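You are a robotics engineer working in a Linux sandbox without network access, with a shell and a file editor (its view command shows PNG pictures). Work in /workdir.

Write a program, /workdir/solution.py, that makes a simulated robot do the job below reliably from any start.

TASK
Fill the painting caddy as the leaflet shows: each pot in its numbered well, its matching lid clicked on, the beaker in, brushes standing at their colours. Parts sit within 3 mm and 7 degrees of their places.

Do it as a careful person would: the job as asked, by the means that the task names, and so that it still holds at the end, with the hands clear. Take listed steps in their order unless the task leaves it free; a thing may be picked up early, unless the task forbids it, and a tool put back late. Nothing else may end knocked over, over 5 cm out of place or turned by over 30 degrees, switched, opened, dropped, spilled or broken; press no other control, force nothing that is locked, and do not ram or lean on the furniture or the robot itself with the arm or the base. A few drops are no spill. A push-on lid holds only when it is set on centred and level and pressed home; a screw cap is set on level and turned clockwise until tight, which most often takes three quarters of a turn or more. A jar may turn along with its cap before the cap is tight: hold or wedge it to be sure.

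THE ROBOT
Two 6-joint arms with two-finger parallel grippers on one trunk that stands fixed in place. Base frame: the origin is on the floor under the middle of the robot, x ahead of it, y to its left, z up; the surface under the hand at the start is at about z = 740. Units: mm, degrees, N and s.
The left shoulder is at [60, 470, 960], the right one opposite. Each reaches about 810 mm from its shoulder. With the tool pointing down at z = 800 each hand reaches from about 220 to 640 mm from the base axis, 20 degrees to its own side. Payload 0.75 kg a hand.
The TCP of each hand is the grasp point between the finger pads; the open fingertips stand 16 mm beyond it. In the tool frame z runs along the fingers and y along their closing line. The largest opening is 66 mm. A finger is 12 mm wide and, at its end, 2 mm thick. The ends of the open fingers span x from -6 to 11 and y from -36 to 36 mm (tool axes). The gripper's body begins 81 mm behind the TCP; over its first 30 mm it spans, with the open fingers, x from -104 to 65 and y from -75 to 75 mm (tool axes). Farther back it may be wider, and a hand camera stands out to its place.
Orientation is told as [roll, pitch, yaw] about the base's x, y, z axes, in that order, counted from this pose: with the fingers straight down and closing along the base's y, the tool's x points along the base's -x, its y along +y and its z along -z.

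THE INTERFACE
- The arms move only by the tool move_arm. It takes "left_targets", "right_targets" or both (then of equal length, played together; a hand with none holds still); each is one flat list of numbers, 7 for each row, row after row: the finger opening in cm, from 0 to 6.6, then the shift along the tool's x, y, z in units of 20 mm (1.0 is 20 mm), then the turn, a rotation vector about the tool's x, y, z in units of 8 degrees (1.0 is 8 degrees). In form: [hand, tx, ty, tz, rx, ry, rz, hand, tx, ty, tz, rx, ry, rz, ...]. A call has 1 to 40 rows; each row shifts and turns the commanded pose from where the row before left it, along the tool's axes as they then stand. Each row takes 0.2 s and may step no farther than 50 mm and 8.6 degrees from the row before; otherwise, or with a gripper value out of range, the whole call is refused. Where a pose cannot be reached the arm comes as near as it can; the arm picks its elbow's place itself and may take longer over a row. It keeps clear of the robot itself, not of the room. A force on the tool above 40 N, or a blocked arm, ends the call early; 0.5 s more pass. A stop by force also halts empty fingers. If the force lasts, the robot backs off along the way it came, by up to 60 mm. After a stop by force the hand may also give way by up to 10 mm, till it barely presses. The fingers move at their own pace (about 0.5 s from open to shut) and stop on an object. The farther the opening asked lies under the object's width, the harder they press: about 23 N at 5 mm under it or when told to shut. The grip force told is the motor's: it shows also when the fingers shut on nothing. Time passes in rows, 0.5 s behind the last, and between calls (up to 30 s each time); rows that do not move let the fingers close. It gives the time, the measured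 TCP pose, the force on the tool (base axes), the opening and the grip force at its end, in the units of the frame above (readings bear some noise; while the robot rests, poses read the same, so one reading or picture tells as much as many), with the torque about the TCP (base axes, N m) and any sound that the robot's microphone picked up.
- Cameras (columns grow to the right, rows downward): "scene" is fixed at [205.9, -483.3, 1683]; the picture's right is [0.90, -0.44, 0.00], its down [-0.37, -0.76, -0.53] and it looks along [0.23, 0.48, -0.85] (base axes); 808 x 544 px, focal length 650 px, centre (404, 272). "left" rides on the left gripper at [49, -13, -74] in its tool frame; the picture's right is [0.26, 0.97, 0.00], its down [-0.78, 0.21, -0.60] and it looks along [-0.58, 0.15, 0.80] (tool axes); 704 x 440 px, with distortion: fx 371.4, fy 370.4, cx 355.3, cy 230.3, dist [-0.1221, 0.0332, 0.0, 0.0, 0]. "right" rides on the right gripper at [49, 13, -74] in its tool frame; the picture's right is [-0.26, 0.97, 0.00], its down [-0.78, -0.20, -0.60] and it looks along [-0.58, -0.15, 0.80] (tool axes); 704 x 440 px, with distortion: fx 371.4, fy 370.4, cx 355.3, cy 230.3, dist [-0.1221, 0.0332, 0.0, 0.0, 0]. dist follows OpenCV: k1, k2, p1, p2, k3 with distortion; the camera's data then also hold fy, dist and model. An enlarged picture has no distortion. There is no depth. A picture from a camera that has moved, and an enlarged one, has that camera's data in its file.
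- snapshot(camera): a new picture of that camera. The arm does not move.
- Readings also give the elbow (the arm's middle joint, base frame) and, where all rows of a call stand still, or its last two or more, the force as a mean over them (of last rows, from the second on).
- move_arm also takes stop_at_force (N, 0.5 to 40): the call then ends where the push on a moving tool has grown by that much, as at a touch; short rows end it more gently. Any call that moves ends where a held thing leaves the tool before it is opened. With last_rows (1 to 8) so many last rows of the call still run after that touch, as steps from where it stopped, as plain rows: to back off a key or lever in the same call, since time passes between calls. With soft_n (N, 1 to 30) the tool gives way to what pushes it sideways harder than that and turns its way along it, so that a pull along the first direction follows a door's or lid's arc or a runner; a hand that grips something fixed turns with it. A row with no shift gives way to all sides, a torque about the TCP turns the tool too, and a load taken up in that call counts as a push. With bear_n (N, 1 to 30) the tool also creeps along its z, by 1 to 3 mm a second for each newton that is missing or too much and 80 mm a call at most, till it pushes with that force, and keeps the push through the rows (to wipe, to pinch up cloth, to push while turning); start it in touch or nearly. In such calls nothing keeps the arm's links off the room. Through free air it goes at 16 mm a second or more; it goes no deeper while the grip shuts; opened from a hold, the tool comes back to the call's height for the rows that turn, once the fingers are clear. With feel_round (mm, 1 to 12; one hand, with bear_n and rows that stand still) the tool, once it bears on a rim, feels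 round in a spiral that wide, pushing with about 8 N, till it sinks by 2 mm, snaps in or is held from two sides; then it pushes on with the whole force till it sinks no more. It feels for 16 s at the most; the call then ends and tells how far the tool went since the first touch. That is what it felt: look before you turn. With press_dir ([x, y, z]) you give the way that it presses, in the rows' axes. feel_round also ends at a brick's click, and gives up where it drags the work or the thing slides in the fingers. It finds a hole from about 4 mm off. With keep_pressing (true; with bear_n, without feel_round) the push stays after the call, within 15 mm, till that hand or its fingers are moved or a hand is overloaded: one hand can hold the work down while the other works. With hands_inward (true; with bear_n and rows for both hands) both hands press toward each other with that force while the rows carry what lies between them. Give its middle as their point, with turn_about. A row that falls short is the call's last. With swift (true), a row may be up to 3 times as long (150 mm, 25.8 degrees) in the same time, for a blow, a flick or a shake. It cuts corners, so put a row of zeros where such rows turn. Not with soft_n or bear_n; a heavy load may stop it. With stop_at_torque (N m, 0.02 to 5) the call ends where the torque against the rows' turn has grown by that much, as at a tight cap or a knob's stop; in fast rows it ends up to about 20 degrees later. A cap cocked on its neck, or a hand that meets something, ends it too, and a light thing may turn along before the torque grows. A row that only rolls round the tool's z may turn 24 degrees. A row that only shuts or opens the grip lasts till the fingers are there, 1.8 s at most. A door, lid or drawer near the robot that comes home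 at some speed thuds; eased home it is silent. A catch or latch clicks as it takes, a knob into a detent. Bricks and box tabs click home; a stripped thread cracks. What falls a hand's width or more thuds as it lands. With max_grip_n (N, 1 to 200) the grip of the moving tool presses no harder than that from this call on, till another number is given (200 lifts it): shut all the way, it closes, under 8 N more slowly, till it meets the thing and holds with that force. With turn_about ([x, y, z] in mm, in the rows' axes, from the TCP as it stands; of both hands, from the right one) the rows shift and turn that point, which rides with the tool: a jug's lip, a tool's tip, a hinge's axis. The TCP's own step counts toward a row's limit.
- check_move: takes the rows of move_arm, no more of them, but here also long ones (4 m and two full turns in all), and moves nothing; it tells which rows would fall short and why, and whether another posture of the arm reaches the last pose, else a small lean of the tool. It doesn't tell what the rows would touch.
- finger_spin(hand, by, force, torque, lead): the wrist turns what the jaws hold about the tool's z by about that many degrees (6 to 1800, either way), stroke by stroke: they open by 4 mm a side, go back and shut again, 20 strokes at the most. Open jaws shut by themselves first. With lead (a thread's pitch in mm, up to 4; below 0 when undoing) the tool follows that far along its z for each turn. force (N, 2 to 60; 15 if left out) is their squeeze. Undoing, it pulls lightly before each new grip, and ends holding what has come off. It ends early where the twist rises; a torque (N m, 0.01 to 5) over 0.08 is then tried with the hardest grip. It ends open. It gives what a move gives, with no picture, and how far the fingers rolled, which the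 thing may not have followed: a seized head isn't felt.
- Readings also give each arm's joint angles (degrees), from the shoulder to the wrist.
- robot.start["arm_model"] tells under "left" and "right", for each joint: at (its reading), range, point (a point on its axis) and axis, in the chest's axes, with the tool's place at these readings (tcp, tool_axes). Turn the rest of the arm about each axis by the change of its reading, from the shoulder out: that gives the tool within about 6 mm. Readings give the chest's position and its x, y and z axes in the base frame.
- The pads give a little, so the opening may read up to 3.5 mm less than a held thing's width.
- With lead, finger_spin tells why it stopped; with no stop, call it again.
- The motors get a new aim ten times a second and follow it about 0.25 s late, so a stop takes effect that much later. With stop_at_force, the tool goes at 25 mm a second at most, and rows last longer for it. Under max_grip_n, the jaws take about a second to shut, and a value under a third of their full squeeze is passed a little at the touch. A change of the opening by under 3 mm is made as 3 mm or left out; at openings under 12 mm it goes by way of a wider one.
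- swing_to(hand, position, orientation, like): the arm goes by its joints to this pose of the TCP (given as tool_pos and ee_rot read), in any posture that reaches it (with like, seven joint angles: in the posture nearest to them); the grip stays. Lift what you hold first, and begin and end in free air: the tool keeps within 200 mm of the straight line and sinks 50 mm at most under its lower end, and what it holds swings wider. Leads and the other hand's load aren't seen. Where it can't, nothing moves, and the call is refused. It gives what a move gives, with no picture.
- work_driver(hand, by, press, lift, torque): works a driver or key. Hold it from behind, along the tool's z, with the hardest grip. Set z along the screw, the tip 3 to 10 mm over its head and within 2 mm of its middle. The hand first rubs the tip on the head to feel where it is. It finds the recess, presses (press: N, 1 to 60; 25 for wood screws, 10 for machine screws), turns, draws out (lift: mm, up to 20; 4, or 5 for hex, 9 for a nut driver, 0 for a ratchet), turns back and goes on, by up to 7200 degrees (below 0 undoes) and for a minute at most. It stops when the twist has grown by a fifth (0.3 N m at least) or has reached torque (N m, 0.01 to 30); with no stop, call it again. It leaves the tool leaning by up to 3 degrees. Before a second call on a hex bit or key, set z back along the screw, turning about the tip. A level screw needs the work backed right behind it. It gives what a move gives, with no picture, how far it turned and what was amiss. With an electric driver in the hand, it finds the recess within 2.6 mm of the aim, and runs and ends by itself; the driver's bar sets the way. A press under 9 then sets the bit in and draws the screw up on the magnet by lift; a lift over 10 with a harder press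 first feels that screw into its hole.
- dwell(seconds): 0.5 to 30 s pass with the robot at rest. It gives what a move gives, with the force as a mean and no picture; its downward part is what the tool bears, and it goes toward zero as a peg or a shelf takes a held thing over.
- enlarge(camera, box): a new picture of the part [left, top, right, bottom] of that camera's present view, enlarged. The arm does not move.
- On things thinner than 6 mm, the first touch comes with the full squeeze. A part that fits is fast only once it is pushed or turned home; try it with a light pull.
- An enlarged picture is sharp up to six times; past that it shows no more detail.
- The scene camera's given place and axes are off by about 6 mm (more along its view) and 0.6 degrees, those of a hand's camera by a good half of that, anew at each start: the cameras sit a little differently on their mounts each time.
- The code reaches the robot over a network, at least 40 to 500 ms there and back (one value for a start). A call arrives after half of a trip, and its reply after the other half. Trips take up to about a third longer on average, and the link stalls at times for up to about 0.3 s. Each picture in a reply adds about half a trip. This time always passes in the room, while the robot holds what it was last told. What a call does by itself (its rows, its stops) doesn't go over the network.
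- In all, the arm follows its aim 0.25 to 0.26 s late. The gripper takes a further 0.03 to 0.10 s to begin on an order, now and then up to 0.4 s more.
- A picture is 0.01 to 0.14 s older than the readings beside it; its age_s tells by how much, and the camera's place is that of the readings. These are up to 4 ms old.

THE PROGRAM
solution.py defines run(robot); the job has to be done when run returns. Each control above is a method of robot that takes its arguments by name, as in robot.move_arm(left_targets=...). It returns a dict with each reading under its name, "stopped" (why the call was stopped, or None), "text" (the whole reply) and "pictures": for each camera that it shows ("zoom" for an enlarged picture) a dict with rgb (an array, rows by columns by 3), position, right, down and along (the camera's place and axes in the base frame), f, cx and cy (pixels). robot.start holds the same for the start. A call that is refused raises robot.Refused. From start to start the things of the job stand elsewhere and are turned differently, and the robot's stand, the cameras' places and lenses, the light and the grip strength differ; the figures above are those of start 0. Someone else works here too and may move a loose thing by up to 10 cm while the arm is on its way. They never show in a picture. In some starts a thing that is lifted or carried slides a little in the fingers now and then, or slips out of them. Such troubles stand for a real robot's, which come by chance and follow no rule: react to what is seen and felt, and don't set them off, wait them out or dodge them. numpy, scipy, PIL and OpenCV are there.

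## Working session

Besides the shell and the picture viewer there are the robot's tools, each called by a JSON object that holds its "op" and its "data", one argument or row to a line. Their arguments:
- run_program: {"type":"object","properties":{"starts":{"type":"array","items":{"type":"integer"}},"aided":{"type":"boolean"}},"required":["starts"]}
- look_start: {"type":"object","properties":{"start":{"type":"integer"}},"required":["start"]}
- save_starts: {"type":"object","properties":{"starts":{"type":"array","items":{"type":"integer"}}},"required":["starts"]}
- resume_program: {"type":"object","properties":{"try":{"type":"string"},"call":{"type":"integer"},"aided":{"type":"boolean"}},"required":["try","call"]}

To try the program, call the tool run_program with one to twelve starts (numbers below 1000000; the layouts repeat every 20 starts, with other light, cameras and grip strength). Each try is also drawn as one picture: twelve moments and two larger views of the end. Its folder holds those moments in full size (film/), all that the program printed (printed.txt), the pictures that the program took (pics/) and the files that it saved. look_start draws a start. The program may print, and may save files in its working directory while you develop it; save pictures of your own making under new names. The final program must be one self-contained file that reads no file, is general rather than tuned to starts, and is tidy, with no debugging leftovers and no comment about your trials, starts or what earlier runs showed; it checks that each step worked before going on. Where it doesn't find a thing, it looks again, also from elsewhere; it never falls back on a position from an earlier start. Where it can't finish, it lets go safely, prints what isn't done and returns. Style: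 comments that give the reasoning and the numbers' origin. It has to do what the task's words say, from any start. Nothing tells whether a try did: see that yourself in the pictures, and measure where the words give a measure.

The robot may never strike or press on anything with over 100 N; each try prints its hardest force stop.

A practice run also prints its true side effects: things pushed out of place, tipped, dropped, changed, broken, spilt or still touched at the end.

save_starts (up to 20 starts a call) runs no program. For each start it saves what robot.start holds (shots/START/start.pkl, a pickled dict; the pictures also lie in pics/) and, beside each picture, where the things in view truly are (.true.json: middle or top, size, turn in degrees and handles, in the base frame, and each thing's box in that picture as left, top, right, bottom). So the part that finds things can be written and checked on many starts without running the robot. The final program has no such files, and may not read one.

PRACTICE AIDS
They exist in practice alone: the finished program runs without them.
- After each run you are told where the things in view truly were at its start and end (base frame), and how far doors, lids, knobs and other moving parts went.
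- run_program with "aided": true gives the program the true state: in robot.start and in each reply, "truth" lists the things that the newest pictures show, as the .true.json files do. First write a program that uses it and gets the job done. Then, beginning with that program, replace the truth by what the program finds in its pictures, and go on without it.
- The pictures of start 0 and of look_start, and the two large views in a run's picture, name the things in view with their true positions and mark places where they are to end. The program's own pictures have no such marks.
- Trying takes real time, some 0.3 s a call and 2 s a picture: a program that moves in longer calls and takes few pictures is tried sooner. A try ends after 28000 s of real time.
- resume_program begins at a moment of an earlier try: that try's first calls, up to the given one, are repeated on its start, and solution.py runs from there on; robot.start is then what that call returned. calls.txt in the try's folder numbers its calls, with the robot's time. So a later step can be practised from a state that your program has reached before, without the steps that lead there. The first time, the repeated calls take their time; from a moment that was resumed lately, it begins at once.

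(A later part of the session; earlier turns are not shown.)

```bash
cd /workdir; cat src/80_job.py
```

```text
# ---------------------------------------------------------------- handling things

# How high over a thing's foot the fingertips take it: a lid just clear of the table, a pot by the part
# that stays above its well, the beaker near its rim, a brush by its thick part and high enough for the
# hand to clear the beaker.
GRIP_HEIGHT = {LID: 3.0, POT: 20.5, BEAKER: 52.0, BRUSH: 88.0}
# Degrees that the joints must have left in the caddy; to press a lid on, the commands lead by about 4.
SPARE = {POT: 2.0, BEAKER: 2.0, LID: 5.0, BRUSH: 2.0}
# Level distances from the shoulder up to which the left arm fills a well with its hand leaning about
# 40 degrees at most, and the right arm a brush hole with 60.
EASY_REACH = {POT: 705.0, LID: 705.0, BEAKER: 712.0, BRUSH: 755.0}
SWINGS = (0, 15, -15, 30, -30, 45, -45, 65, -65, 90, -90)
WRIST_BEND = 10.0       # with the wrist straighter than this, turning aside would swing the forearm round


def fingertip(lean):
    """The point of the fingertips' edge that should be beside an upright thing's axis. The fingers touch
    with their tips, and a leaning one with its lower corner."""
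    return vec(3.9 + 3.8 * np.clip(lean / 30, -1, 1), 0, 16)


def pinch(lean, depth):
    """The point between the fingers that lies `depth` above the lower corner of their 10 mm wide tips."""
    return vec(3.9, 0, 16 - (depth - 4.9 * abs(math.sin(lean * DEG))) / math.cos(lean * DEG))


def shakiness(q):
    """The arm's aim wavers by about half a millimetre. This is the factor by which the elbow, straight at
    11.3 degrees, answers to that; with the other joints stuck in their friction it reaches the hand."""
    return 1 / math.sin((q[2] - 11.3) / 2 * DEG)


def opening_for(shape):
    return min(OPEN, 2 * shape.radius + (14 if shape is BRUSH else 18))


def pivoted(pose, tool, R):
    """The pose of a held thing after it has turned by R about the fingertips."""
    pivot = tool.out((4, 0, 12))
    return Pose(pivot + R @ (pose.p - pivot), R @ pose.R)


def on_table(point):
    return vec(point[0], point[1], TABLE)


class Grip:
    """A way to take a thing: the posture there, the point between the fingers, and the posture at its goal."""

    def __init__(self, arm, here, point, there):
        self.arm, self.here, self.point, self.there = arm, here, point, there


class Handler(Cell):

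    # ---- choosing a grip

    def leeway(self, arm, q, shape, room):
        """How clear of other things the open hand stays on its last 40 mm to posture q."""
        points, tool = hand_points(arm, opening_for(shape)), arm.tool(q)
        gap = room.gap(np.vstack([tool.out(points - (0, 0, back)) for back in (0, 12, 25, 40)]), table=False)
        return min(gap, tool.out(points[48:])[:, 2].min() - TABLE)

    def approach(self, arm, shape, foot, lean, room, spare, point=None):
        """The posture in which the hand is round an upright thing at `foot`, turned to be clear of the rest."""
        point, best = fingertip(lean) if point is None else point, (2.0, None)
        for swing in SWINGS:
            q = arm.posture(foot + GRIP_HEIGHT[shape] * UP, lean, point, swing)
            if arm.spare(q) < spare or (swing and abs(q[4]) < WRIST_BEND):
                continue
            gap = self.leeway(arm, q, shape, room)
            if gap > (4 if shape is BRUSH else 7):
                return q
            if gap > best[0]:
                best = (gap, q)
        return best[1]

    def plan(self, arm, thing, foot, spare=1.5):
        """The best grip by which the arm can both take a round thing and stand it at `foot`, or None. The
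        thing stays upright only if the hand leans alike at both. More lean bends the elbow and so steadies
        the hand, but brings its body near the table; at a reach of 700 mm this balance gives 40 degrees."""
        room = self.room([thing] + [pot for pot in self.pots if pot.placed and pot.colour == thing.colour])
        best = (math.inf, None)
        for lean in range(12, 56, 2):
            if (lean / 30) ** 2 + 1.5 > best[0]:
                break
            there = self.approach(arm, thing.shape, foot, lean, room, spare)
            here = None if there is None else self.approach(arm, thing.shape, thing.pose.p, lean, room, 0.7)
            if here is not None:
                cost = (lean / 30) ** 2 + max(shakiness(there), 0.7 * shakiness(here))
                if cost < best[0]:
                    best = (cost, Grip(arm, here, fingertip(lean), there))
        return best[1]

    def free_spots(self, thing, near, keep_off=()):
        """Spots on the table with room for a round thing and the fingers, the nearest first."""
        room = self.room([thing])
        room.boxes += keep_off
        spots = [vec(x, y, TABLE) for x in range(320, 660, 20) for y in range(-300, 561, 20)]
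        spots.sort(key=lambda spot: norm(spot - near))
        return (spot for spot in spots if room.gap(spot + body_points(thing.shape), table=False) > 24)

    def plan_relay(self, thing, keep_off=()):
        """A grip and a free spot that bring a round thing within easy reach of the left arm."""
        spots = self.free_spots(thing, vec(400, np.clip(thing.pose.p[1], 0, 500), TABLE), keep_off)
        spots = (spot for spot in spots if norm(spot - thing.pose.p) > 30 and 290 < norm((spot - self.left.shoulder)[:2]) < 620)
        for spot in itertools.islice(spots, 25):
            for arm in sorted(self.arms, key=lambda arm: norm(arm.shoulder - thing.pose.p)):
                grip = self.plan(arm, thing, spot)
                if grip:
                    return grip, spot
        raise Trouble(f"the {thing} is out of reach or hemmed in")

    # ---- taking and putting down

    def hover(self, thing, grip):
        """Look at a round thing from just behind the grip; tell whether it is still about there."""
        arm, was = grip.arm, thing.pose
        tool = arm.tool(grip.here)
        # From this far back along the fingers the camera sees the whole of it.
        back = tool.shifted(-(52 + 0.5 * thing.shape.height) * tool.axis)
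        self.travel(arm, arm.solve(grip.here, back, free=0.3), opening_for(thing.shape))
        view = self.look(arm)
        fit = max((thing.shape.fit([view], was, (4, 4, 1, 0.2, 0.2, 0.01), off) for off in (2.5, 5)), key=lambda f: f.agree)
        log("  hover", fit.agree, fit.visible, fit.pose.p - was.p, colour_of(view, thing.shape, fit.pose))  #D
        if fit.share > 0.65 and colour_of(view, thing.shape, fit.pose) in (thing.colour, None):
            thing.pose, thing.seen_from = fit.pose, norm(view.pose.p - was.p)
            return True
        thing.pose = None
        self.find(thing, was.p)
        return False

    def find(self, thing, near=None):
        """Look for a thing round where it was, then on the caddy, then all over the table."""
        if near is not None:
            arm = min(self.arms, key=lambda arm: norm(arm.shoulder - near))
            for distance, lean in ((330, 0), (400, 20)):
                if not thing.pose:
                    self.notice(self.look_at(arm, on_table(near), distance, lean), self.loose(), on_table(near), 220)
        if not thing.pose and thing.shape is not BRUSH:
            self.find_on_caddy(thing)
        if not thing.pose:
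            self.survey([thing])
        if not thing.pose:
            raise Trouble(f"the {thing} is not to be seen")

    def find_on_caddy(self, thing):
        """A thing that has fallen may stand in a well or on the plate, a lid also on a pot or another lid."""
        levels = (PLATE[2] - WELL_DEPTH, PLATE[2]) + ((45.5, 55) if thing.shape is LID else ())
        fits = []
        for x in (-80, 0, 80):
            centre = self.caddy.out((x, 0, 0))
            view = self.look_at(self.left, centre + 40 * UP, 240, 15)
            for level in levels:
                fits += [fit for colour, fit in spot_round(view, thing.shape, centre + level * UP, 100)
                         if colour == thing.colour and (abs(self.caddy.into(fit.pose.p)[:2]) < PLATE[:2]).all()]
        if fits:
            log("  on caddy", [(f.agree, f.visible, self.caddy.into(f.pose.p)) for f in fits])  #D
            thing.pose = max(fits, key=lambda f: f.agree * f.share).pose

    def close_in(self, arm, q, point, depth):
        """Bring the open fingers to where they have `depth` left to go down, along their own length."""
        goal = arm.tool(q)
        before = goal.shifted(depth / goal.axis[2] * goal.axis + 4 * UP)
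        arm.follow(arm.sweep(arm.q, arm.solve(q, before, point, free=0.3), 16))

    def reach_to(self, thing, grip):
        """Put the open fingers round the thing. A last look, while they are still above it, makes sure
        that neither comes down on it."""
        arm, shape = grip.arm, thing.shape
        self.close_in(arm, grip.here, grip.point, 14 if shape is BRUSH else shape.height - GRIP_HEIGHT[shape] + 3)
        view = self.look(arm)
        fit = shape.fit([view], thing.pose, (2, 2, 1, 0.3, 0.3, 0.3), 2.5)
        log("  close", fit.agree, fit.visible, fit.pose.minus(thing.pose), colour_of(view, shape, fit.pose))  #D
        if fit.share < 0.55:
            raise Trouble(f"the {thing} is no longer before the fingers")
        arm.follow(arm.sweep(arm.q, grip.here, 8), touching=True)

    def shut_on(self, arm, q, point, width):
        """Trim the hand to posture q and shut the fingers on something of that width."""
        miss = arm.settle(q, point, within=1.3, tries=3)
        if norm(miss) > 2.5:
            miss = arm.settle(q, point, within=2.0, tries=5)
        if norm(miss) > 3.5:
            raise Trouble("the fingers do not get to their place")
        arm.relax()
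        arm.set_fingers(0)
        log("  shut", miss, arm.width)  #D
        if abs(arm.width - (width - 1.5)) > 3.5:        # the pads give by up to 3.5 mm
            raise Trouble("the fingers have not closed on what they should")

    def take(self, thing, grip):
        """With the open fingers round the thing, shut them and lift it."""
        arm = grip.arm
        self.shut_on(arm, grip.here, grip.point, 2 * thing.shape.radius)
        # The fingers have pushed it to their middle and square to them.
        hold = arm.tool().inverse() * thing.pose
        along = hold.into(grip.point)[2]
        R = aligning(hold.axis, hold.axis * (1, 0, 1)) @ hold.R
        arm.held, arm.hold = thing, Pose(hold.out((0, 0, along)) * (1, 0, 1) - along * R[:, 2], R)
        arm.clicked = False
        arm.shift(20 * UP, grip.point, 6)

    def see_hold(self, arm, view):
        """Measure how the thing lies in the fingers, for it may have slid. A wide search can take one edge
        for its neighbour, so what it finds has to be clearly better than the near match."""
        thing, tool = arm.held, arm.tool()
        expected, best = tool * arm.hold, None
        guesses = [(0, 0, 1.2), (0, 0, 2.5)] + [(down, tip, 2.5) for tip in (0, 8, -8, 16, -16) for down in (3, 6, 0, 10, -3)]
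        for down, tip, off in guesses:
            start = pivoted(expected, tool, turn(tip * tool.R[:, 1])).shifted(-down * UP)
            fit = thing.shape.fit([view], start, (3, 3, 3, 3, 3, 0.01), off)
            if not best or fit.agree > best.agree * (1.2 if down or tip else 1) + 2:
                best = fit
            if best.share > 0.8:
                break
        log("  hold", best.agree, best.visible, down, tip, best.pose.minus(expected), arm.width)  #D
        if best.share < 0.55:
            raise Trouble(f"the {thing} is not in the fingers as it should be")
        arm.hold = tool.inverse() * best.pose
        view.hide(best.pose.out(body_points(thing.shape)), margin=6)

    def upright_at(self, arm, q, foot):
        """The posture near q in which the held thing stands upright with its foot at `foot`."""
        tool = arm.tool(q)
        R = aligning((tool * arm.hold).axis, UP) @ tool.R
        q = arm.solve(q, Pose(foot - R @ arm.hold.p, R), arm.hold.p, free=0.05)
        if arm.spare(q) < 0 or norm(arm.tool(q).out(arm.hold.p) - foot) > 0.5:
            raise Trouble(f"the {arm.held} cannot be brought there as it is held")
        return q

    def push_down(self, arm, q, force, point=None):
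        """Go to posture q, where the held thing should rest, and push it down. Gives how far it is above there."""
        start, point = arm.q, arm.hold.p if point is None else point
        n = max(1, math.ceil(norm(arm.tool(q).p - arm.tool().p) / 3))
        arm.follow([start + (q - start) * (i + 1) / n for i in range(n)], touching=True,
                   lead=arm.lead(q, -force * UP, point))
        miss = arm.tool().out(point) - arm.tool(q).out(point)
        log("  pushed", force, miss, arm.force, arm.width, arm.clicked)  #D
        return miss[2]

    def let_go(self, arm, more=13.0):
        thing = arm.held
        arm.relax()
        thing.pose, thing.seen_from = arm.tool() * arm.hold, math.inf
        arm.set_fingers(min(OPEN, arm.width + more))
        arm.held = None

    def draw_back(self, arm):
        arm.shift(4 * UP - 55 * arm.tool().axis, step=14)

    def set_down(self, arm, q, spot):
        """Stand the held thing on the table."""
        thing = arm.held
        self.travel(arm, self.upright_at(arm, q, spot + 18 * UP), step=32)
        self.see_hold(arm, self.look(arm))
        arm.follow(arm.sweep(arm.q, self.upright_at(arm, q, spot + 4 * UP), 8))
        self.push_down(arm, self.upright_at(arm, q, spot), 1.5)
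        self.let_go(arm)
        thing.pose = Pose(on_table(thing.pose.p))
        self.draw_back(arm)

    def relay(self, thing, keep_off=()):
        """Move a round thing to a free spot."""
        for _ in range(4):
            grip, spot = self.plan_relay(thing, keep_off)
            log("relay", thing, grip.arm.side, spot)  #D
            grip = self.plan(grip.arm, thing, spot) if self.hover(thing, grip) else None
            if grip:
                self.reach_to(thing, grip)
                self.take(thing, grip)
                return self.set_down(grip.arm, grip.there, spot)
        raise Trouble(f"the {thing} does not stay where it is seen")

    def fetch_round(self, thing):
        """Get a round thing into the left hand, leaning as its place requires."""
        seen = False
        for _ in range(7):
            left, right = (norm((thing.pose.p - arm.shoulder)[:2]) for arm in self.arms)
            far = left > max(right, EASY_REACH[thing.shape])
            grip = None if far else self.plan(self.left, thing, self.caddy.out(thing.place), SPARE[thing.shape])
            if not grip:
                self.relay(thing)
                seen = False
            elif seen:
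                log("fetch", thing, grip.here, grip.there)  #D
                self.reach_to(thing, grip)
                self.take(thing, grip)
                return grip
            else:
                seen = self.hover(thing, grip)
        raise Trouble(f"the {thing} does not stay where it is seen")

    # ---- brushes
    # A brush is taken lying and stood bristles up, so the hand leans 90 degrees more at the hole than where
    # it takes it. To reach the hole it must take it leaning back, which it can only near the shoulder.

    def over_brush(self, pose, lean, point):
        """The posture with `point` on a lying brush; a positive lean points the fingers toward the bristles."""
        R = rz(bearing(pose.axis)) @ ry(180 - lean)
        return self.right.joints(Pose(pose.out((0, 0, GRIP_HEIGHT[BRUSH])) - R @ point, R))

    def plan_brush(self, brush, pose, room):
        """A grip on the brush lying at `pose` with which it can be stood in its hole, or None."""
        arm = self.right
        depth = min(7.5, pose.p[2] - TABLE - 1.7)       # the fingertips stay off the table, or the rack's floor
        for lean in (-30, -35, -25, -40, -20, -15):
            point = pinch(lean, depth)
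            here = self.over_brush(pose, lean, point)
            if arm.spare(here) > 2 and abs(here[4]) > WRIST_BEND and self.leeway(arm, here, BRUSH, room) > 3:
                there = self.approach(arm, BRUSH, self.caddy.out(brush.place), 90 + lean, room, SPARE[BRUSH], point)
                if there is not None:
                    return Grip(arm, here, point, there)
        return None

    def free_beds(self, brush):
        """Poses on a free part of the table from which the brush can be taken for its hole."""
        room, below = self.room([brush]), on_table(self.right.shoulder) + BRUSH.radius * UP
        for out, direction in itertools.product((410, 370, 450), (20, 35, 5, 50, -5)):
            pose = lying(below + (out - GRIP_HEIGHT[BRUSH]) * rz(direction)[:, 0], direction)
            if (pose.p[0] > 310 and room.gap(pose.out(body_points(BRUSH)), table=False) > 30
                    and self.plan_brush(brush, pose, room)):
                yield pose

    def plan_brush_relay(self, brush, room):
        """A grip that takes the brush from where it lies to one of those poses."""
        arm = self.right
        for pose in self.free_beds(brush):
            for lean in sorted(range(-40, 51, 5), key=lambda lean: abs(lean + 5)):
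                point = pinch(lean, BRUSH.radius - 1.7)
                here, there = (self.over_brush(at, lean, point) for at in (brush.pose, pose))
                if all(arm.spare(q) > 2 and abs(q[4]) > WRIST_BEND and self.leeway(arm, q, BRUSH, room) > 3 for q in (here, there)):
                    return Grip(arm, here, point, there)
        raise Trouble(f"the {brush} is out of reach or hemmed in")

    def see_brush(self, brush):
        """Find the lying brush afresh in a close picture that shows the whole of it."""
        brushes = [brush] + [other for other in self.brushes if other is not brush and not other.placed]
        for distance in (200, 240, 280, 220, 260):
            middle, height = brush.pose.out((0, 0, 70)), brush.lies_at
            view = self.look_at(self.right, middle, distance, -10)
            brush.seen_from = math.inf
            if brush in self.notice(view, brushes, on_table(middle), 130):
                if norm(brush.pose.out((0, 0, 70)) - middle) < 25 and brush.lies_at == height:
                    return
            elif distance == 280:
                brush.pose = None
                self.find(brush, middle)

    def hover_brush(self, brush, grip):
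        """Look at the brush from just behind the grip; tell whether it is still there."""
        arm, tool = self.right, self.right.tool(grip.here)
        self.travel(arm, arm.solve(grip.here, tool.shifted(-45 * tool.axis)), opening_for(BRUSH))
        fit = BRUSH.fit([self.look(arm)], brush.pose, (3, 3, 1, 0.5, 0.5, 1.5), 3)
        log("  hover", fit.agree, fit.visible, fit.pose.minus(brush.pose))  #D
        if fit.share > 0.7:
            brush.pose = fit.pose
        return fit.share > 0.7

    def lay_down(self, q):
        """Lay the held brush on the table near posture q. It would roll, so the fingers stay round it."""
        arm, brush = self.right, self.right.held

        def level(height):
            tool, middle = arm.tool(q), arm.hold.out((0, 0, 78))        # the middle of its thick part
            axis = (tool * arm.hold).axis
            R = aligning(axis, axis * (1, 1, 0)) @ tool.R
            return arm.solve(q, Pose(on_table(tool.out(middle)) + (BRUSH.radius + height) * UP - R @ middle, R), middle, 0.3)

        self.travel(arm, level(20), step=32)
        self.see_hold(arm, self.look(arm))
        arm.follow(arm.sweep(arm.q, level(4), 8))
        self.push_down(arm, level(0), 1, arm.hold.out((0, 0, 78)))
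        self.let_go(arm, 10)
        brush.lies_at = BRUSH.radius
        brush.pose = lying(on_table(brush.pose.p) + BRUSH.radius * UP, bearing(brush.pose.axis))

    def fetch_brush(self, brush):
        """Get a brush into the right hand, leaning as its hole requires."""
        arm, room = self.right, self.room([brush], rack=False)

        def any_grip():
            direct = self.plan_brush(brush, brush.pose, room)
            return direct or self.plan_brush_relay(brush, room), bool(direct)

        for _ in range(4):
            self.see_brush(brush)
            if self.hover_brush(brush, any_grip()[0]):
                break
        else:
            raise Trouble(f"the {brush} does not stay where it is seen")
        grip, direct = any_grip()
        log("fetch", brush, direct, grip.here, grip.there)  #D
        self.reach_to(brush, grip)
        self.take(brush, grip)
        if not direct:
            self.lay_down(grip.there)
            grip = self.plan_brush(brush, brush.pose, room)
            if not grip:
                raise Trouble(f"the {brush} has not come to lie as planned")
            # Tip the hand back over it, the fingertips a little off the table.
            first, last = (90 - angle_between(arm.tool(q).axis, brush.pose.axis) for q in (arm.q, grip.here))
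            arm.follow([self.over_brush(brush.pose.shifted(2 * UP), lean, pinch(lean, BRUSH.radius - 1.7))
                        for lean in np.linspace(first, last, 2 + int(abs(last - first) / 4))], touching=True)
            self.take(brush, grip)
        return grip
```

```bash
cd /workdir; cat src/90_job.py
```

```text
# ---------------------------------------------------------------- the job

HANDHOLD = vec(150, -30, 26)        # in the wall between the beaker's well and the caddy's end
WALL = PLATE[0] - BEAKER_WELL[0] - BEAKER_WELL_RADIUS
MAX_SHIFT = 42.0                    # the caddy has to end within 50 mm of where it stood


def towed(caddy, step):
    """Where the caddy goes when its handhold is drawn by a short step: it trails and turns. The 163 mm are
    the measured radius at which the table's friction acts on it."""
    lever = cross(UP, caddy.R @ HANDHOLD) / 163
    shift = np.linalg.solve(np.eye(3) + np.outer(lever, lever), step)
    return Pose(caddy.p + shift, rz(lever @ shift / 163 / DEG) @ caddy.R)


class Job(Handler):

    def __init__(self, robot):
        super().__init__(robot)
        self.caddy_home = None      # where the caddy stood before the robot drew it

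    # ---- bringing the caddy within reach

    def overreach(self, caddy):
        """How far the worst of the empty places lies beyond easy reach."""
        return max(norm((caddy.out(thing.place) - self.arms[thing.shape is BRUSH].shoulder)[:2]) - EASY_REACH[thing.shape]
                   for thing in self.things if not thing.placed)

    def plan_tow(self, home):
        """The caddy's poses along the straight pull that helps most; none if no pull is worth while."""
        best = (self.overreach(self.caddy) - 3, [])
        for direction in (180, 165, 195, 150, 210, 135):
            path = [self.caddy]
            while len(path) < 22 and self.overreach(path[-1]) > 0:
                pose = towed(path[-1], 4 * rz(direction)[:, 0])
                if norm(pose.p - home.p) > MAX_SHIFT or abs(pose.minus(home)[5]) > 20:
                    break
                path.append(pose)
            cost = max(0, self.overreach(path[-1])) + 0.05 * len(path)
            if cost < best[0]:
                best = (cost, path[1:])
        return best[1]

    def handhold(self, caddy):
        """The right arm's posture with a finger on either side of the wall, and the point between them."""
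        arm, point = self.right, vec(3, 0, 10)
        for lean in range(9, 48, 3):
            R = caddy.R @ rz(90) @ ry(180 - lean)
            q = arm.joints(Pose(caddy.out(HANDHOLD) - R @ point, R))
            if arm.spare(q) > 3:
                return q, point
        raise Trouble("the caddy is out of reach")

    def bring_caddy_near(self):
        """Draw the caddy a little toward the robot if its far places are out of easy reach."""
        arm = self.right
        for _ in range(4):
            path = self.plan_tow(self.caddy_home) if self.overreach(self.caddy) > 7 and not self.beaker.placed else []
            if not path:
                return
            log("tow", self.overreach(self.caddy), len(path), path[-1].minus(self.caddy_home))  #D
            self.clear_way(path)
            q, point = self.handhold(self.caddy)
            tool = arm.tool(q)
            self.travel(arm, arm.solve(q, tool.shifted(-60 * tool.axis)), WALL + 18)
            seen = self.caddy_in(self.look(arm))
            if not seen:
                self.caddy_has_moved(arm)
                continue
            q, point = self.handhold(seen)
            self.close_in(arm, q, point, 13)
            arm.follow(arm.sweep(arm.q, q, 8), touching=True)
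            self.shut_on(arm, q, point, WALL + 3)       # the well's side is hollow, so it grips wider
            # No more than 44 mm at a time, so that it cannot go too far even if it does not turn.
            path, held, postures = path[:11], self.caddy.inverse() * arm.tool(), [arm.q]
            for pose in path:
                postures.append(arm.solve(postures[-1], pose * held, point))
            arm.follow(postures[1:], touching=True)
            arm.relax()
            arm.set_fingers(WALL + 18)
            self.draw_back(arm)
            self.refind_caddy(arm, path[-1])

    def caddy_has_moved(self, arm):
        """Find the caddy again. Where someone else has put it is its place from now on."""
        was = self.caddy
        self.refind_caddy(arm, was)
        if norm(self.caddy.p - was.p) > 12:
            self.caddy_home = self.caddy

    def clear_way(self, path):
        """Move aside what stands where the caddy or the hand that draws it will pass."""
        arm, boxes = self.right, [box for pose in path[::3] + path[-1:] for box in caddy_boxes(pose)[:1]]
        held = self.caddy.inverse() * arm.tool(self.handhold(self.caddy)[0])
        hand = np.vstack([(pose * held).out(hand_points(arm, WALL + 18)) for pose in [self.caddy] + path])
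        boxes.append((path[-1], vec(120, -130, 0), vec(200, 0, 30)))
        for thing in self.loose():
            if thing.pose and thing.shape is not BRUSH:
                if (Room([], boxes[:-1]).gap(thing.pose.out(body_points(thing.shape)), table=False) < 14
                        or Room([(thing.pose.p, thing.shape.radius, thing.shape.height)], []).gap(hand) < 5):
                    self.relay(thing, boxes)

    # ---- into the caddy

    def line_up_round(self, thing, q, clear):
        """Bring the held thing over its place; give where its foot belongs as the hand's camera shows it."""
        arm = self.left
        # From this height the camera sees the place beyond the thing.
        self.travel(arm, self.upright_at(arm, q, self.caddy.out(thing.place) + (clear + 28) * UP), step=32)
        view = self.look(arm)
        self.see_hold(arm, view)
        caddy = self.caddy_in(view)
        if thing.shape is LID:
            # The pot has some play in its well.
            pot = self.pots[self.lids.index(thing)]
            expected = Pose((caddy or self.caddy).out(pot.place))
            fit = POT.fit([view], expected, (1.5, 1.5, 0.4, 0.3, 0.3, 0.01), 1.5 if caddy else 2.5,
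                          self.cylinders([pot]), WELL_DEPTH + 1)
            log("  pot", fit.agree, fit.visible, fit.pose.p - expected.p)  #D
            if fit.share > 0.55 and fit.agree > 15:
                return fit.pose.out(thing.place - pot.place)
        return caddy.out(thing.place) if caddy else None

    def line_up_brush(self, brush, q, clear):
        """Bring the held brush over its hole; give where its foot belongs by the right arm's readings. The
        right camera sees neither its end nor the hole, so the left one measures both, from two sides."""
        arm, place = self.right, self.caddy.out(brush.place)
        self.travel(arm, self.upright_at(arm, q, place + (clear + 58) * UP), step=32)      # over the beaker's rim
        self.see_hold(arm, self.look(arm))
        for _ in range(3):
            arm.follow(arm.sweep(arm.q, self.upright_at(arm, q, place + (clear + 12) * UP), 12))
            views = [self.watch(place + (clear + 10) * UP, swings) for swings in ((-40, -30, -20, -10), (20, 10, 0))]
            if not all(views):
                return None
            seen, tool = self.measure_brush(views), arm.tool()
            tilt = angle_between(seen.axis, UP)
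            arm.hold = tool.inverse() * pivoted(tool * arm.hold, tool, aligning((tool * arm.hold).axis, seen.axis))
            if tilt < 3:
                return place - (seen.p - tool.out(arm.hold.p))
        raise Trouble(f"the {brush} does not stay upright in the fingers")

    def measure_brush(self, views):
        """The held brush's pose in the left camera's pictures. The readings may be 10 mm off here, and a
        fit finds a thin thing only from 3 mm."""
        arm, covers, steps = self.right, self.cylinders(), (-9, -4.5, 0, 4.5, 9)
        tool, best = arm.tool(), None
        for tip in (0, 6, -6, 12, -12):
            pose = pivoted(tool * arm.hold, tool, turn(tip * tool.R[:, 1]))
            for shifts in (itertools.product(steps, steps, (0,)), np.outer((-6, -3, 0, 3, 6), UP)):
                fit = max((BRUSH.fit(views, pose.shifted(vec(*shift)), (4, 4, 4, 1.5, 1.5, 0.01), 2.5, covers)
                           for shift in shifts), key=lambda f: f.agree)
                pose = fit.pose
            if not best or fit.agree > best.agree:
                best = fit
            if best.share > 0.72:
                break
        log("  brush", best.agree, best.visible, best.pose.minus(tool * arm.hold), tip)  #D
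        if best.share < 0.6:
            raise Trouble(f"the {arm.held} is not to be seen over its hole")
        return best.pose

    def watch(self, end, swings):
        """A picture of the held brush's end by the left camera, as steep as can be and with nothing before
        it; its pose is corrected by the caddy in it. None if the caddy is not where it was."""
        arm, room, covers = self.left, self.room(), self.cylinders()
        other = self.right.tool().out(hand_points(self.right, self.right.width))
        room.cylinders += [(p, 25, 25) for p in other[::2]] + [(end, BRUSH.radius, BRUSH.height)]
        ways = []
        for swing, lean, distance in itertools.product(swings, range(20, 61, 10), (200, 250, 300)):
            q = arm.posture(end, lean, arm.mount.out(unit(vec(0, -0.25, 1)) * distance), swing)
            if arm.spare(q) > 2 and room.gap_along(arm, [q], hand_points(arm, OPEN)) > 20:
                hidden = any(behind_cylinder(np.array([end, end - 10 * UP]), arm.eye(q).p, foot, radius + 7, height + 3).any()
                             for foot, radius, height in covers)
                ways.append((100 * hidden + lean - abs(swing) + distance / 20, q))
        if not ways:
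            raise Trouble("no view of the brush's end is within reach")
        self.travel(arm, min(ways, key=lambda way: way[0])[1], OPEN, beside=True)
        view = self.look(arm)
        view.hide(other[:48], margin=5)
        view.hide(other[48:], margin=5)
        caddy = self.caddy_in(view)
        if caddy:
            view.pose = self.caddy * caddy.inverse() * view.pose
            return view
        return None

    def put_in(self, thing, grip):
        """Line the held thing up with its place and push it home."""
        arm, q = grip.arm, grip.there
        depth = {LID: 8.0, BRUSH: HOLE_DEPTH}.get(thing.shape, WELL_DEPTH)      # from the first touch to home
        for _ in range(4):
            place = (self.line_up_brush if thing.shape is BRUSH else self.line_up_round)(thing, q, depth)
            if place is None:
                self.caddy_has_moved(self.left)
                continue
            ready = self.upright_at(arm, q, place + (depth + 3) * UP)
            arm.follow(arm.sweep(arm.q, ready, 10))
            miss = arm.settle(ready, arm.hold.p, within=0.7, tries=8, weight=(1, 1, 0.5))
            log("  ready", miss)  #D
            if self.push_home(arm, ready, place, depth):
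                self.let_go(arm)
                thing.pose, thing.clicked = None, arm.clicked
                return self.draw_back(arm)
            arm.follow(arm.sweep(arm.q, self.upright_at(arm, ready, place + (depth + 8) * UP), 5), touching=True)
        raise Trouble(f"the {thing} does not go in")

    def push_home(self, arm, q, place, depth):
        """First lightly, for a thing that sits on the rim stays high and must not be forced."""
        home = self.upright_at(arm, q, place)
        if arm.held.shape is not LID:
            entered = self.upright_at(arm, q, place + (depth - 7) * UP)
            high = self.push_down(arm, entered, 1)
            if 3.5 < high < 6.3:
                high = self.push_down(arm, entered, 5)      # it is on the chamfer, which can guide it in
            if high > 3.5 or self.push_down(arm, home, 3) > 3:
                return False
            # It would have gone down just as well if the caddy had been taken from under it.
            return arm.held.shape is BRUSH or self.caddy_is_there(arm)
        # A lid rests 1.5 mm above home, and snaps on at about 14 N.
        if self.push_down(arm, home, 3) > 4.5:
            return False
        for force in (16, 22, 28):
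            self.push_down(arm, home, force)
            if arm.clicked:
                return True
        return False

    def caddy_is_there(self, arm):
        view = self.look(arm)
        view.hide((arm.tool() * arm.hold).out(body_points(arm.held.shape)), margin=6)
        fit = self.match_caddy(view)
        return fit.visible < 25 or fit.share > 0.5

    def shows(self, view, thing):
        """Whether the picture shows the thing in its place, within the task's 3 mm and 7 degrees."""
        caddy = self.caddy_in(view)
        if not caddy:
            return False
        sunk = {LID: 0.0, BRUSH: HOLE_DEPTH + 1}.get(thing.shape, WELL_DEPTH + 1)
        expected = Pose(caddy.out(thing.place))
        fit = thing.shape.fit([view], expected, (2, 2, 2, 3, 3, 0.01), 1.5, self.cylinders([thing]), sunk)
        # It is measured where it shows; too deep it cannot be.
        off = fit.pose.out(sunk * UP) - expected.out(sunk * UP)
        log("  check", thing, fit.agree, fit.visible, np.r_[off, fit.pose.minus(expected)[3:]], colour_of(view, thing.shape, fit.pose))  #D
        return (fit.share > 0.55 and fit.agree > 20 and norm(off * (1, 1, off[2] > 0)) < 3
                and angle_between(fit.pose.axis, UP) < 7 and colour_of(view, thing.shape, fit.pose) in (thing.colour, None))

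    def stands_in_place(self, thing, from_here=False):
        """Look whether a thing is in its place; a poor picture is followed by others."""
        thing.placed = True     # so that the hand keeps clear of it
        top = self.caddy.out(thing.place + min(thing.shape.height, 70) * UP)
        thing.placed = (from_here and self.shows(self.look(self.left), thing)) or any(
            self.shows(self.look_at(self.left, top, distance, lean, swing=swing), thing)
            for distance, lean, swing in ((200, 20, 0), (230, 30, -25), (260, 10, 20)))
        return thing.placed

    def fit_in(self, thing):
        log("=====", thing)  #D
        if not thing.pose:
            # It may have gone into its place before a step failed; but a lid that has fallen there is not on.
            if (thing.shape is not LID or thing.clicked) and self.stands_in_place(thing):
                return
            if thing.clicked:
                raise Trouble(f"the {thing} has clicked on but is not to be seen in its place")
            self.find(thing, thing.lost_at)
        self.bring_caddy_near()
        self.put_in(thing, self.fetch_brush(thing) if thing.shape is BRUSH else self.fetch_round(thing))
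        if not self.stands_in_place(thing, thing.shape is not BRUSH):
            raise Trouble(f"the {thing} is not in its place")

    # ---- the whole of it

    def put_aside(self, arm):
        """Put the held thing on a free part of the table."""
        thing = arm.held
        arm.shift((HOLE_DEPTH + 6 if thing.shape is BRUSH else WELL_DEPTH + 6) * UP, arm.hold.p, 5)
        if thing.shape is BRUSH:
            lean = 90 - angle_between(UP, arm.hold.axis)
            for pose in self.free_beds(thing):
                q = self.over_brush(pose, lean, pinch(lean, BRUSH.radius - 1.7))
                if arm.spare(q) > 2:
                    self.lay_down(q)
                    return self.draw_back(arm)
        else:
            lean, room = bearing(-arm.hold.axis[[2, 0]]), self.room()
            for spot in self.free_spots(thing, on_table(arm.tool().p)):
                q = self.approach(arm, thing.shape, spot, lean, room, 6)
                if q is not None:
                    return self.set_down(arm, q, spot)
        raise Trouble(f"there is no room to put the {thing} down")

    def recover(self, gently):
        """After a step that has failed: put down what is still held, and draw the hands back."""
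        for arm in self.arms:
            if arm in self.parked:
                continue
            arm.relax()
            thing = arm.held
            if thing and gently and not arm.has_dropped():
                self.put_aside(arm)
                continue
            arm.held = None
            arm.set_fingers(min(OPEN, max(arm.opening, arm.width + 13)))
            self.draw_back(arm)
            if thing:
                thing.pose, thing.lies_at, thing.lost_at = None, BRUSH.radius, arm.tool().p

    def persist(self, step, *arguments):
        """Do a step, and try it afresh when it fails; tell whether it has worked."""
        for _ in range(5):
            try:
                step(*arguments)
                return True
            except (Trouble, self.robot.Refused) as trouble:
                log("TROUBLE", trouble)  #D
                reason = trouble
                self.make_safe()
        print(f"Giving up on a step: {reason}.")
        return False

    def make_safe(self):
        """Empty the hands. What cannot be put aside is let go of at the last, wherever it is."""
        for attempt in range(4):
            try:
                return self.recover(attempt < 3)
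            except (Trouble, self.robot.Refused) as trouble:
                log("TROUBLE in recovery", trouble)  #D
                continue

    def inspect(self):
        """Look over the whole of the caddy again; a pot is checked by its lid."""
        things = [thing for thing in self.things if thing.placed]
        things = [thing for thing in things if thing.shape is not POT or not self.lids[self.pots.index(thing)].placed]
        for x in (-100, 0, 110):
            view = self.look_at(self.left, self.caddy.out((x, 10, PLATE[2] + 20)), 250, 20)
            things = [thing for thing in things if not self.shows(view, thing)]
        for thing in things:
            self.stands_in_place(thing)

    def fill_caddy(self):
        if not self.persist(self.calibrate):
            return
        self.caddy_home = self.caddy
        self.persist(self.read_dots)
        self.persist(self.survey)
        dump(self, "survey")  #D
        for _ in range(2):
            for thing in self.things:
                if not thing.placed and (thing.shape is not LID or self.pots[self.lids.index(thing)].placed):
                    self.persist(self.fit_in, thing)
                    dump(self, str(thing).replace(" ", "_"))  #D
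            self.persist(self.inspect)
            if not self.loose():
                return


def run(robot):
    job = Job(robot)
    job.fill_caddy()
    for arm in job.arms:
        job.persist(job.park, arm)
    missing = [str(thing) for thing in job.things if not thing.placed]
    log("DONE" if not missing else "NOT DONE", missing)  #D
    print("Not in place: " + ", ".join(missing) + "." if missing else "The caddy is filled.")
```

```bash
cd /workdir/dev; cat build.py; cat c6.py; cat c7.py; cat t11.py; cat dbg.py; cat e9.py; python3 build.py final; wc ../solution.py; ls ../runs | tail -30; du -sh ../runs ../shots; df -h /workdir | tail -1
```

```text
import glob,sys
def source(final=False):
    s=''.join(open(f).read() for f in sorted(glob.glob('/workdir/src/*.py')))
    return ''.join(l for l in s.splitlines(True) if not l.rstrip().endswith('#D')) if final else s
if __name__=='__main__':
    open('/workdir/dev/sol.py','w').write(source())
    if 'final' in sys.argv: open('/workdir/solution.py','w').write(source(True))
from t2 import *
from a6 import TT
out=[]
for d in sorted(glob.glob('../runs/008_*')+glob.glob('../runs/01[46]*')):
    run=d.split('/')[-1]; st=int(run.split('start')[1]); T=TT(st%20)
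    for k,(t,p,n) in enumerate(show.shots(run)):
        if 'eye' not in n or ('cal' in t and k not in (4,9)) or not(k<22 or 'hover' in t or 'reach' in t): continue
        v=mk(p,n)
        for name,th in T.items():
            sh=LID if 'lid' in name else POT if 'pot' in name else None
            if not sh: continue
            c=vec(*th['centre'][:2],740); px=v.project(c[None]+sh.height*UP)
            if not v.clear(px)[0] or v.pose.into(c)[2]<30: continue
            cs=circles(v,c+sh.height*UP,36,sh.mouth)
            if not cs or norm(cs[0][:2]-c[:2])>12: continue
            f=sh.fit([v],Pose(cs[0]-sh.height*UP),(4,4,1,.2,.2,.01),2.5)
            if f.share>(0.62 if sh is POT else .78) and f.agree>36:
                col=v.colours(f.pose.out(ring(24)*sh.patch[0]+sh.patch[1]*UP))[0]
                if len(col)<8: continue
                o=np.tile(ring(36),(4,1)); pts=o*sh.radius+np.repeat(np.linspace(0.45,0.85,4)*sh.side[3],36)[:,None]*UP
                fa=(unit(f.pose.into(v.pose.p)-pts)*o).sum(1)
                w=v.colours(f.pose.out(pts[fa>0.25]))[0]
                out.append((name.split()[0],sh.name,run,t,np.median(col,0),w))
pickle.dump(out,open('../tmp/col6.pkl','wb')); print(len(out))
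from sol import *
import pickle
D=pickle.load(open('../tmp/col6.pkl','rb')); im=np.full((900,1500,3),128,np.uint8)
C=dict(yellow=(0,255,255),orange=(0,120,255),red=(0,0,255),pink=(200,150,255),purple=(200,0,120),blue=(255,80,0),green=(0,170,0),black=(0,0,0))
for col,sh,run,t,top,w in D:
    h,s,v=hue_saturation_value(top)
    p=(int(((h+30)%360)*4+20),int(430-s*400))
    (cv2.circle(im,p,2,C[col],-1) if v<248 else cv2.rectangle(im,(p[0]-3,p[1]-3),(p[0]+3,p[1]+3),C[col],1))
    if len(w):
        H,S,V=hue_saturation_value(w); ok=(S>0.3)&(V<248)
        if ok.sum()>=6:
            h,s,_=hue_saturation_value(np.median(w[ok],0)); p=(int(((h+30)%360)*4+20),int(880-s*400))
            (cv2.circle(im,p,2,C[col],-1) if v<248 else cv2.rectangle(im,(p[0]-3,p[1]-3),(p[0]+3,p[1]+3),C[col],1))
for g in (12,36,80,110,175,195,242,288,348): x=int(((g+30)%360)*4+20); cv2.line(im,(x,0),(x,900),(90,90,90)); cv2.putText(im,str(g),(x,12),0,.4,(255,255,255))
cv2.line(im,(0,430),(1500,430),(255,255,255)); cv2.line(im,(0,330),(1500,330),(90,90,90))
cv2.imwrite('../tmp/m.png',im)
from t2 import *
import sys
def get(run,n):
    for t,p,nn in show.shots(run):
        if t.split(' ')[0]==str(n): return mk(p,nn),nn
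def probe(run,n,shape,c):
    v,nn=get(run,n); c=vec(*c,740)
    print(run,n,'elev',unit(v.pose.p-c-shape.height*UP)[2].round(2))
    for top in circles(v,c+shape.height*UP,60,shape.mouth)[:3]:
        f=shape.fit([v],Pose(top-shape.height*UP),(4,4,1,.2,.2,.01),2.5)
        col=v.colours(f.pose.out(ring(24)*shape.patch[0]+shape.patch[1]*UP))[0]
        print(' ',top,f.agree,f.visible,f.pose.p,colour_of(v,shape,f.pose),np.median(col,0),hue_saturation_value(np.median(col,0)))
if __name__=='__main__':
    probe('014_start2000',446,LID,(387,-186)); probe('014_start2003',124,POT,(338,280)); probe('014_start2003',128,POT,(338,280))
    print([t for t,p,n in show.shots('014_start2003') if 122<int(t.split()[0])<142])
"""wraps the solution for practice runs: log file, recorder, state dumps"""
import sol,base,pickle,time,traceback,numpy as np
np.set_printoptions(precision=2,suppress=True,linewidth=200)
def wrap(robot):
    robot=base.Rec(robot); F=open('log.txt','w'); t0=time.process_time()
    sol.log=lambda *a: print('[%d]'%robot.n,*a,file=F,flush=True)
    def mark(job,arm,**k):
        import sys
        f=sys._getframe(2); tag=f.f_code.co_name if f.f_code.co_name!='look_at' else f.f_back.f_code.co_name
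        robot.note(tag='%d %s'%(robot.n,tag),side=arm.side,eye=arm.eye(),tool=arm.tool(),mount=arm.mount,width=arm.width,caddy=job.caddy,hold=arm.hold if arm.held else None,**k)
    sol.mark=mark
    return robot
def dump(job,name):
    r=job.robot; job.robot=None
    for a in job.arms: a.robot=None
    pickle.dump((r.n,job),open(name+'.job','wb')); job.robot=r
    for a in job.arms: a.robot=r
    sol.log('DUMP',name)
def restore(path,robot):
    n,job=pickle.load(open(path,'rb')); job.robot=robot
    for a in job.arms: a.robot=robot
    g={s.name:s for s in(sol.POT,sol.LID,sol.BEAKER,sol.BRUSH)}
    for t in job.things: t.shape=g[t.shape.name]
    return job
import dbg,sol,traceback,time
def run(robot):
    robot=dbg.wrap(robot); sol.dump=dbg.dump
    try: sol.run(robot); sol.log('cpu',time.process_time())
    except Exception: sol.log('FAILED',traceback.format_exc())
  2059  13277 102914 ../solution.py
009_start4
010_start0
011_start0
011_start19
014_start2000
014_start2001
014_start2002
014_start2003
015_start2001
016_start2000
016_start2001
016_start2002
016_start2003
016_start2004
016_start2005
017_start2006
017_start2007
017_start2008
017_start2009
017_start2010
017_start2011
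017_start2012
017_start2013
017_start2014
017_start2015
017_start2016
017_start2017
018_start2018
018_start2019
018_start2020
4.7G	../runs
285M	../shots
/dev/vda        252G  6.5G   75G   8% /
```

{"op": "run_program", "data": {
  "starts": [2021]
}}

```text
start 2021: the program ran to its end; ended at 1119 s after 705 calls; force stops 0; side effects: none; picture: runs/019_start2021/film.png
truly, at the start (base frame, mm): painting caddy middle [587.0, 88.0, 764.0], turned -86.0 degrees; yellow paint pot middle [554.0, 396.0, 758.0], turned -89.0 degrees; orange paint pot middle [365.0, 422.0, 758.0], turned -115.0 degrees; red paint pot middle [458.0, 456.0, 758.0], turned -52.0 degrees; pink paint pot middle [381.0, 273.0, 758.0], turned -144.0 degrees; purple paint pot middle [599.0, 535.0, 758.0], turned -114.0 degrees; blue paint pot middle [588.0, 468.0, 758.0], turned -71.0 degrees; green paint pot middle [460.0, 366.0, 758.0], turned -136.0 degrees; black paint pot middle [508.0, 296.0, 758.0], turned -63.0 degrees; rinse beaker middle [618.0, 315.0, 775.0], turned -103.0 degrees; teal class brush middle [655.0, -314.0, 756.0], turned -120.0 degrees; white class brush middle [633.0, -352.0, 756.0], turned -120.0 degrees; orange class brush middle [678.0, -275.0, 756.0], turned -120.0 degrees; yellow pot lid middle [527.0, -227.0, 745.0], turned -91.0 degrees; orange pot lid middle [666.0, -120.0, 745.0], turned -81.0 degrees; red pot lid middle [443.0, -59.0, 745.0], turned -115.0 degrees
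truly, at the end (base frame, mm): painting caddy middle [579.0, 90.0, 764.0], turned -89.0 degrees; yellow paint pot middle [620.0, 218.0, 774.0], turned -105.0 degrees; orange paint pot middle [620.0, 162.0, 774.0], turned -150.0 degrees; red paint pot middle [621.0, 106.0, 774.0], turned -95.0 degrees; pink paint pot middle [621.0, 50.0, 774.0], turned -165.0 degrees; purple paint pot middle [552.0, 217.0, 774.0], turned -148.0 degrees; blue paint pot middle [552.0, 161.0, 774.0], turned -101.0 degrees; green paint pot middle [553.0, 105.0, 774.0], turned -155.0 degrees; black paint pot middle [554.0, 49.0, 774.0], turned -83.0 degrees; rinse beaker middle [551.0, -27.0, 791.0], turned -129.0 degrees; teal class brush middle [632.0, 5.0, 836.0], turned -66.0 degrees; white class brush middle [632.0, -25.0, 836.0], turned -68.0 degrees; orange class brush middle [632.0, -55.0, 836.0], turned -26.0 degrees; yellow pot lid middle [620.0, 218.0, 790.0], turned -34.0 degrees; orange pot lid middle [620.0, 162.0, 790.0], turned -58.0 degrees; red pot lid middle [621.0, 106.0, 790.0], turned -109.0 degrees
The caddy is filled.
```

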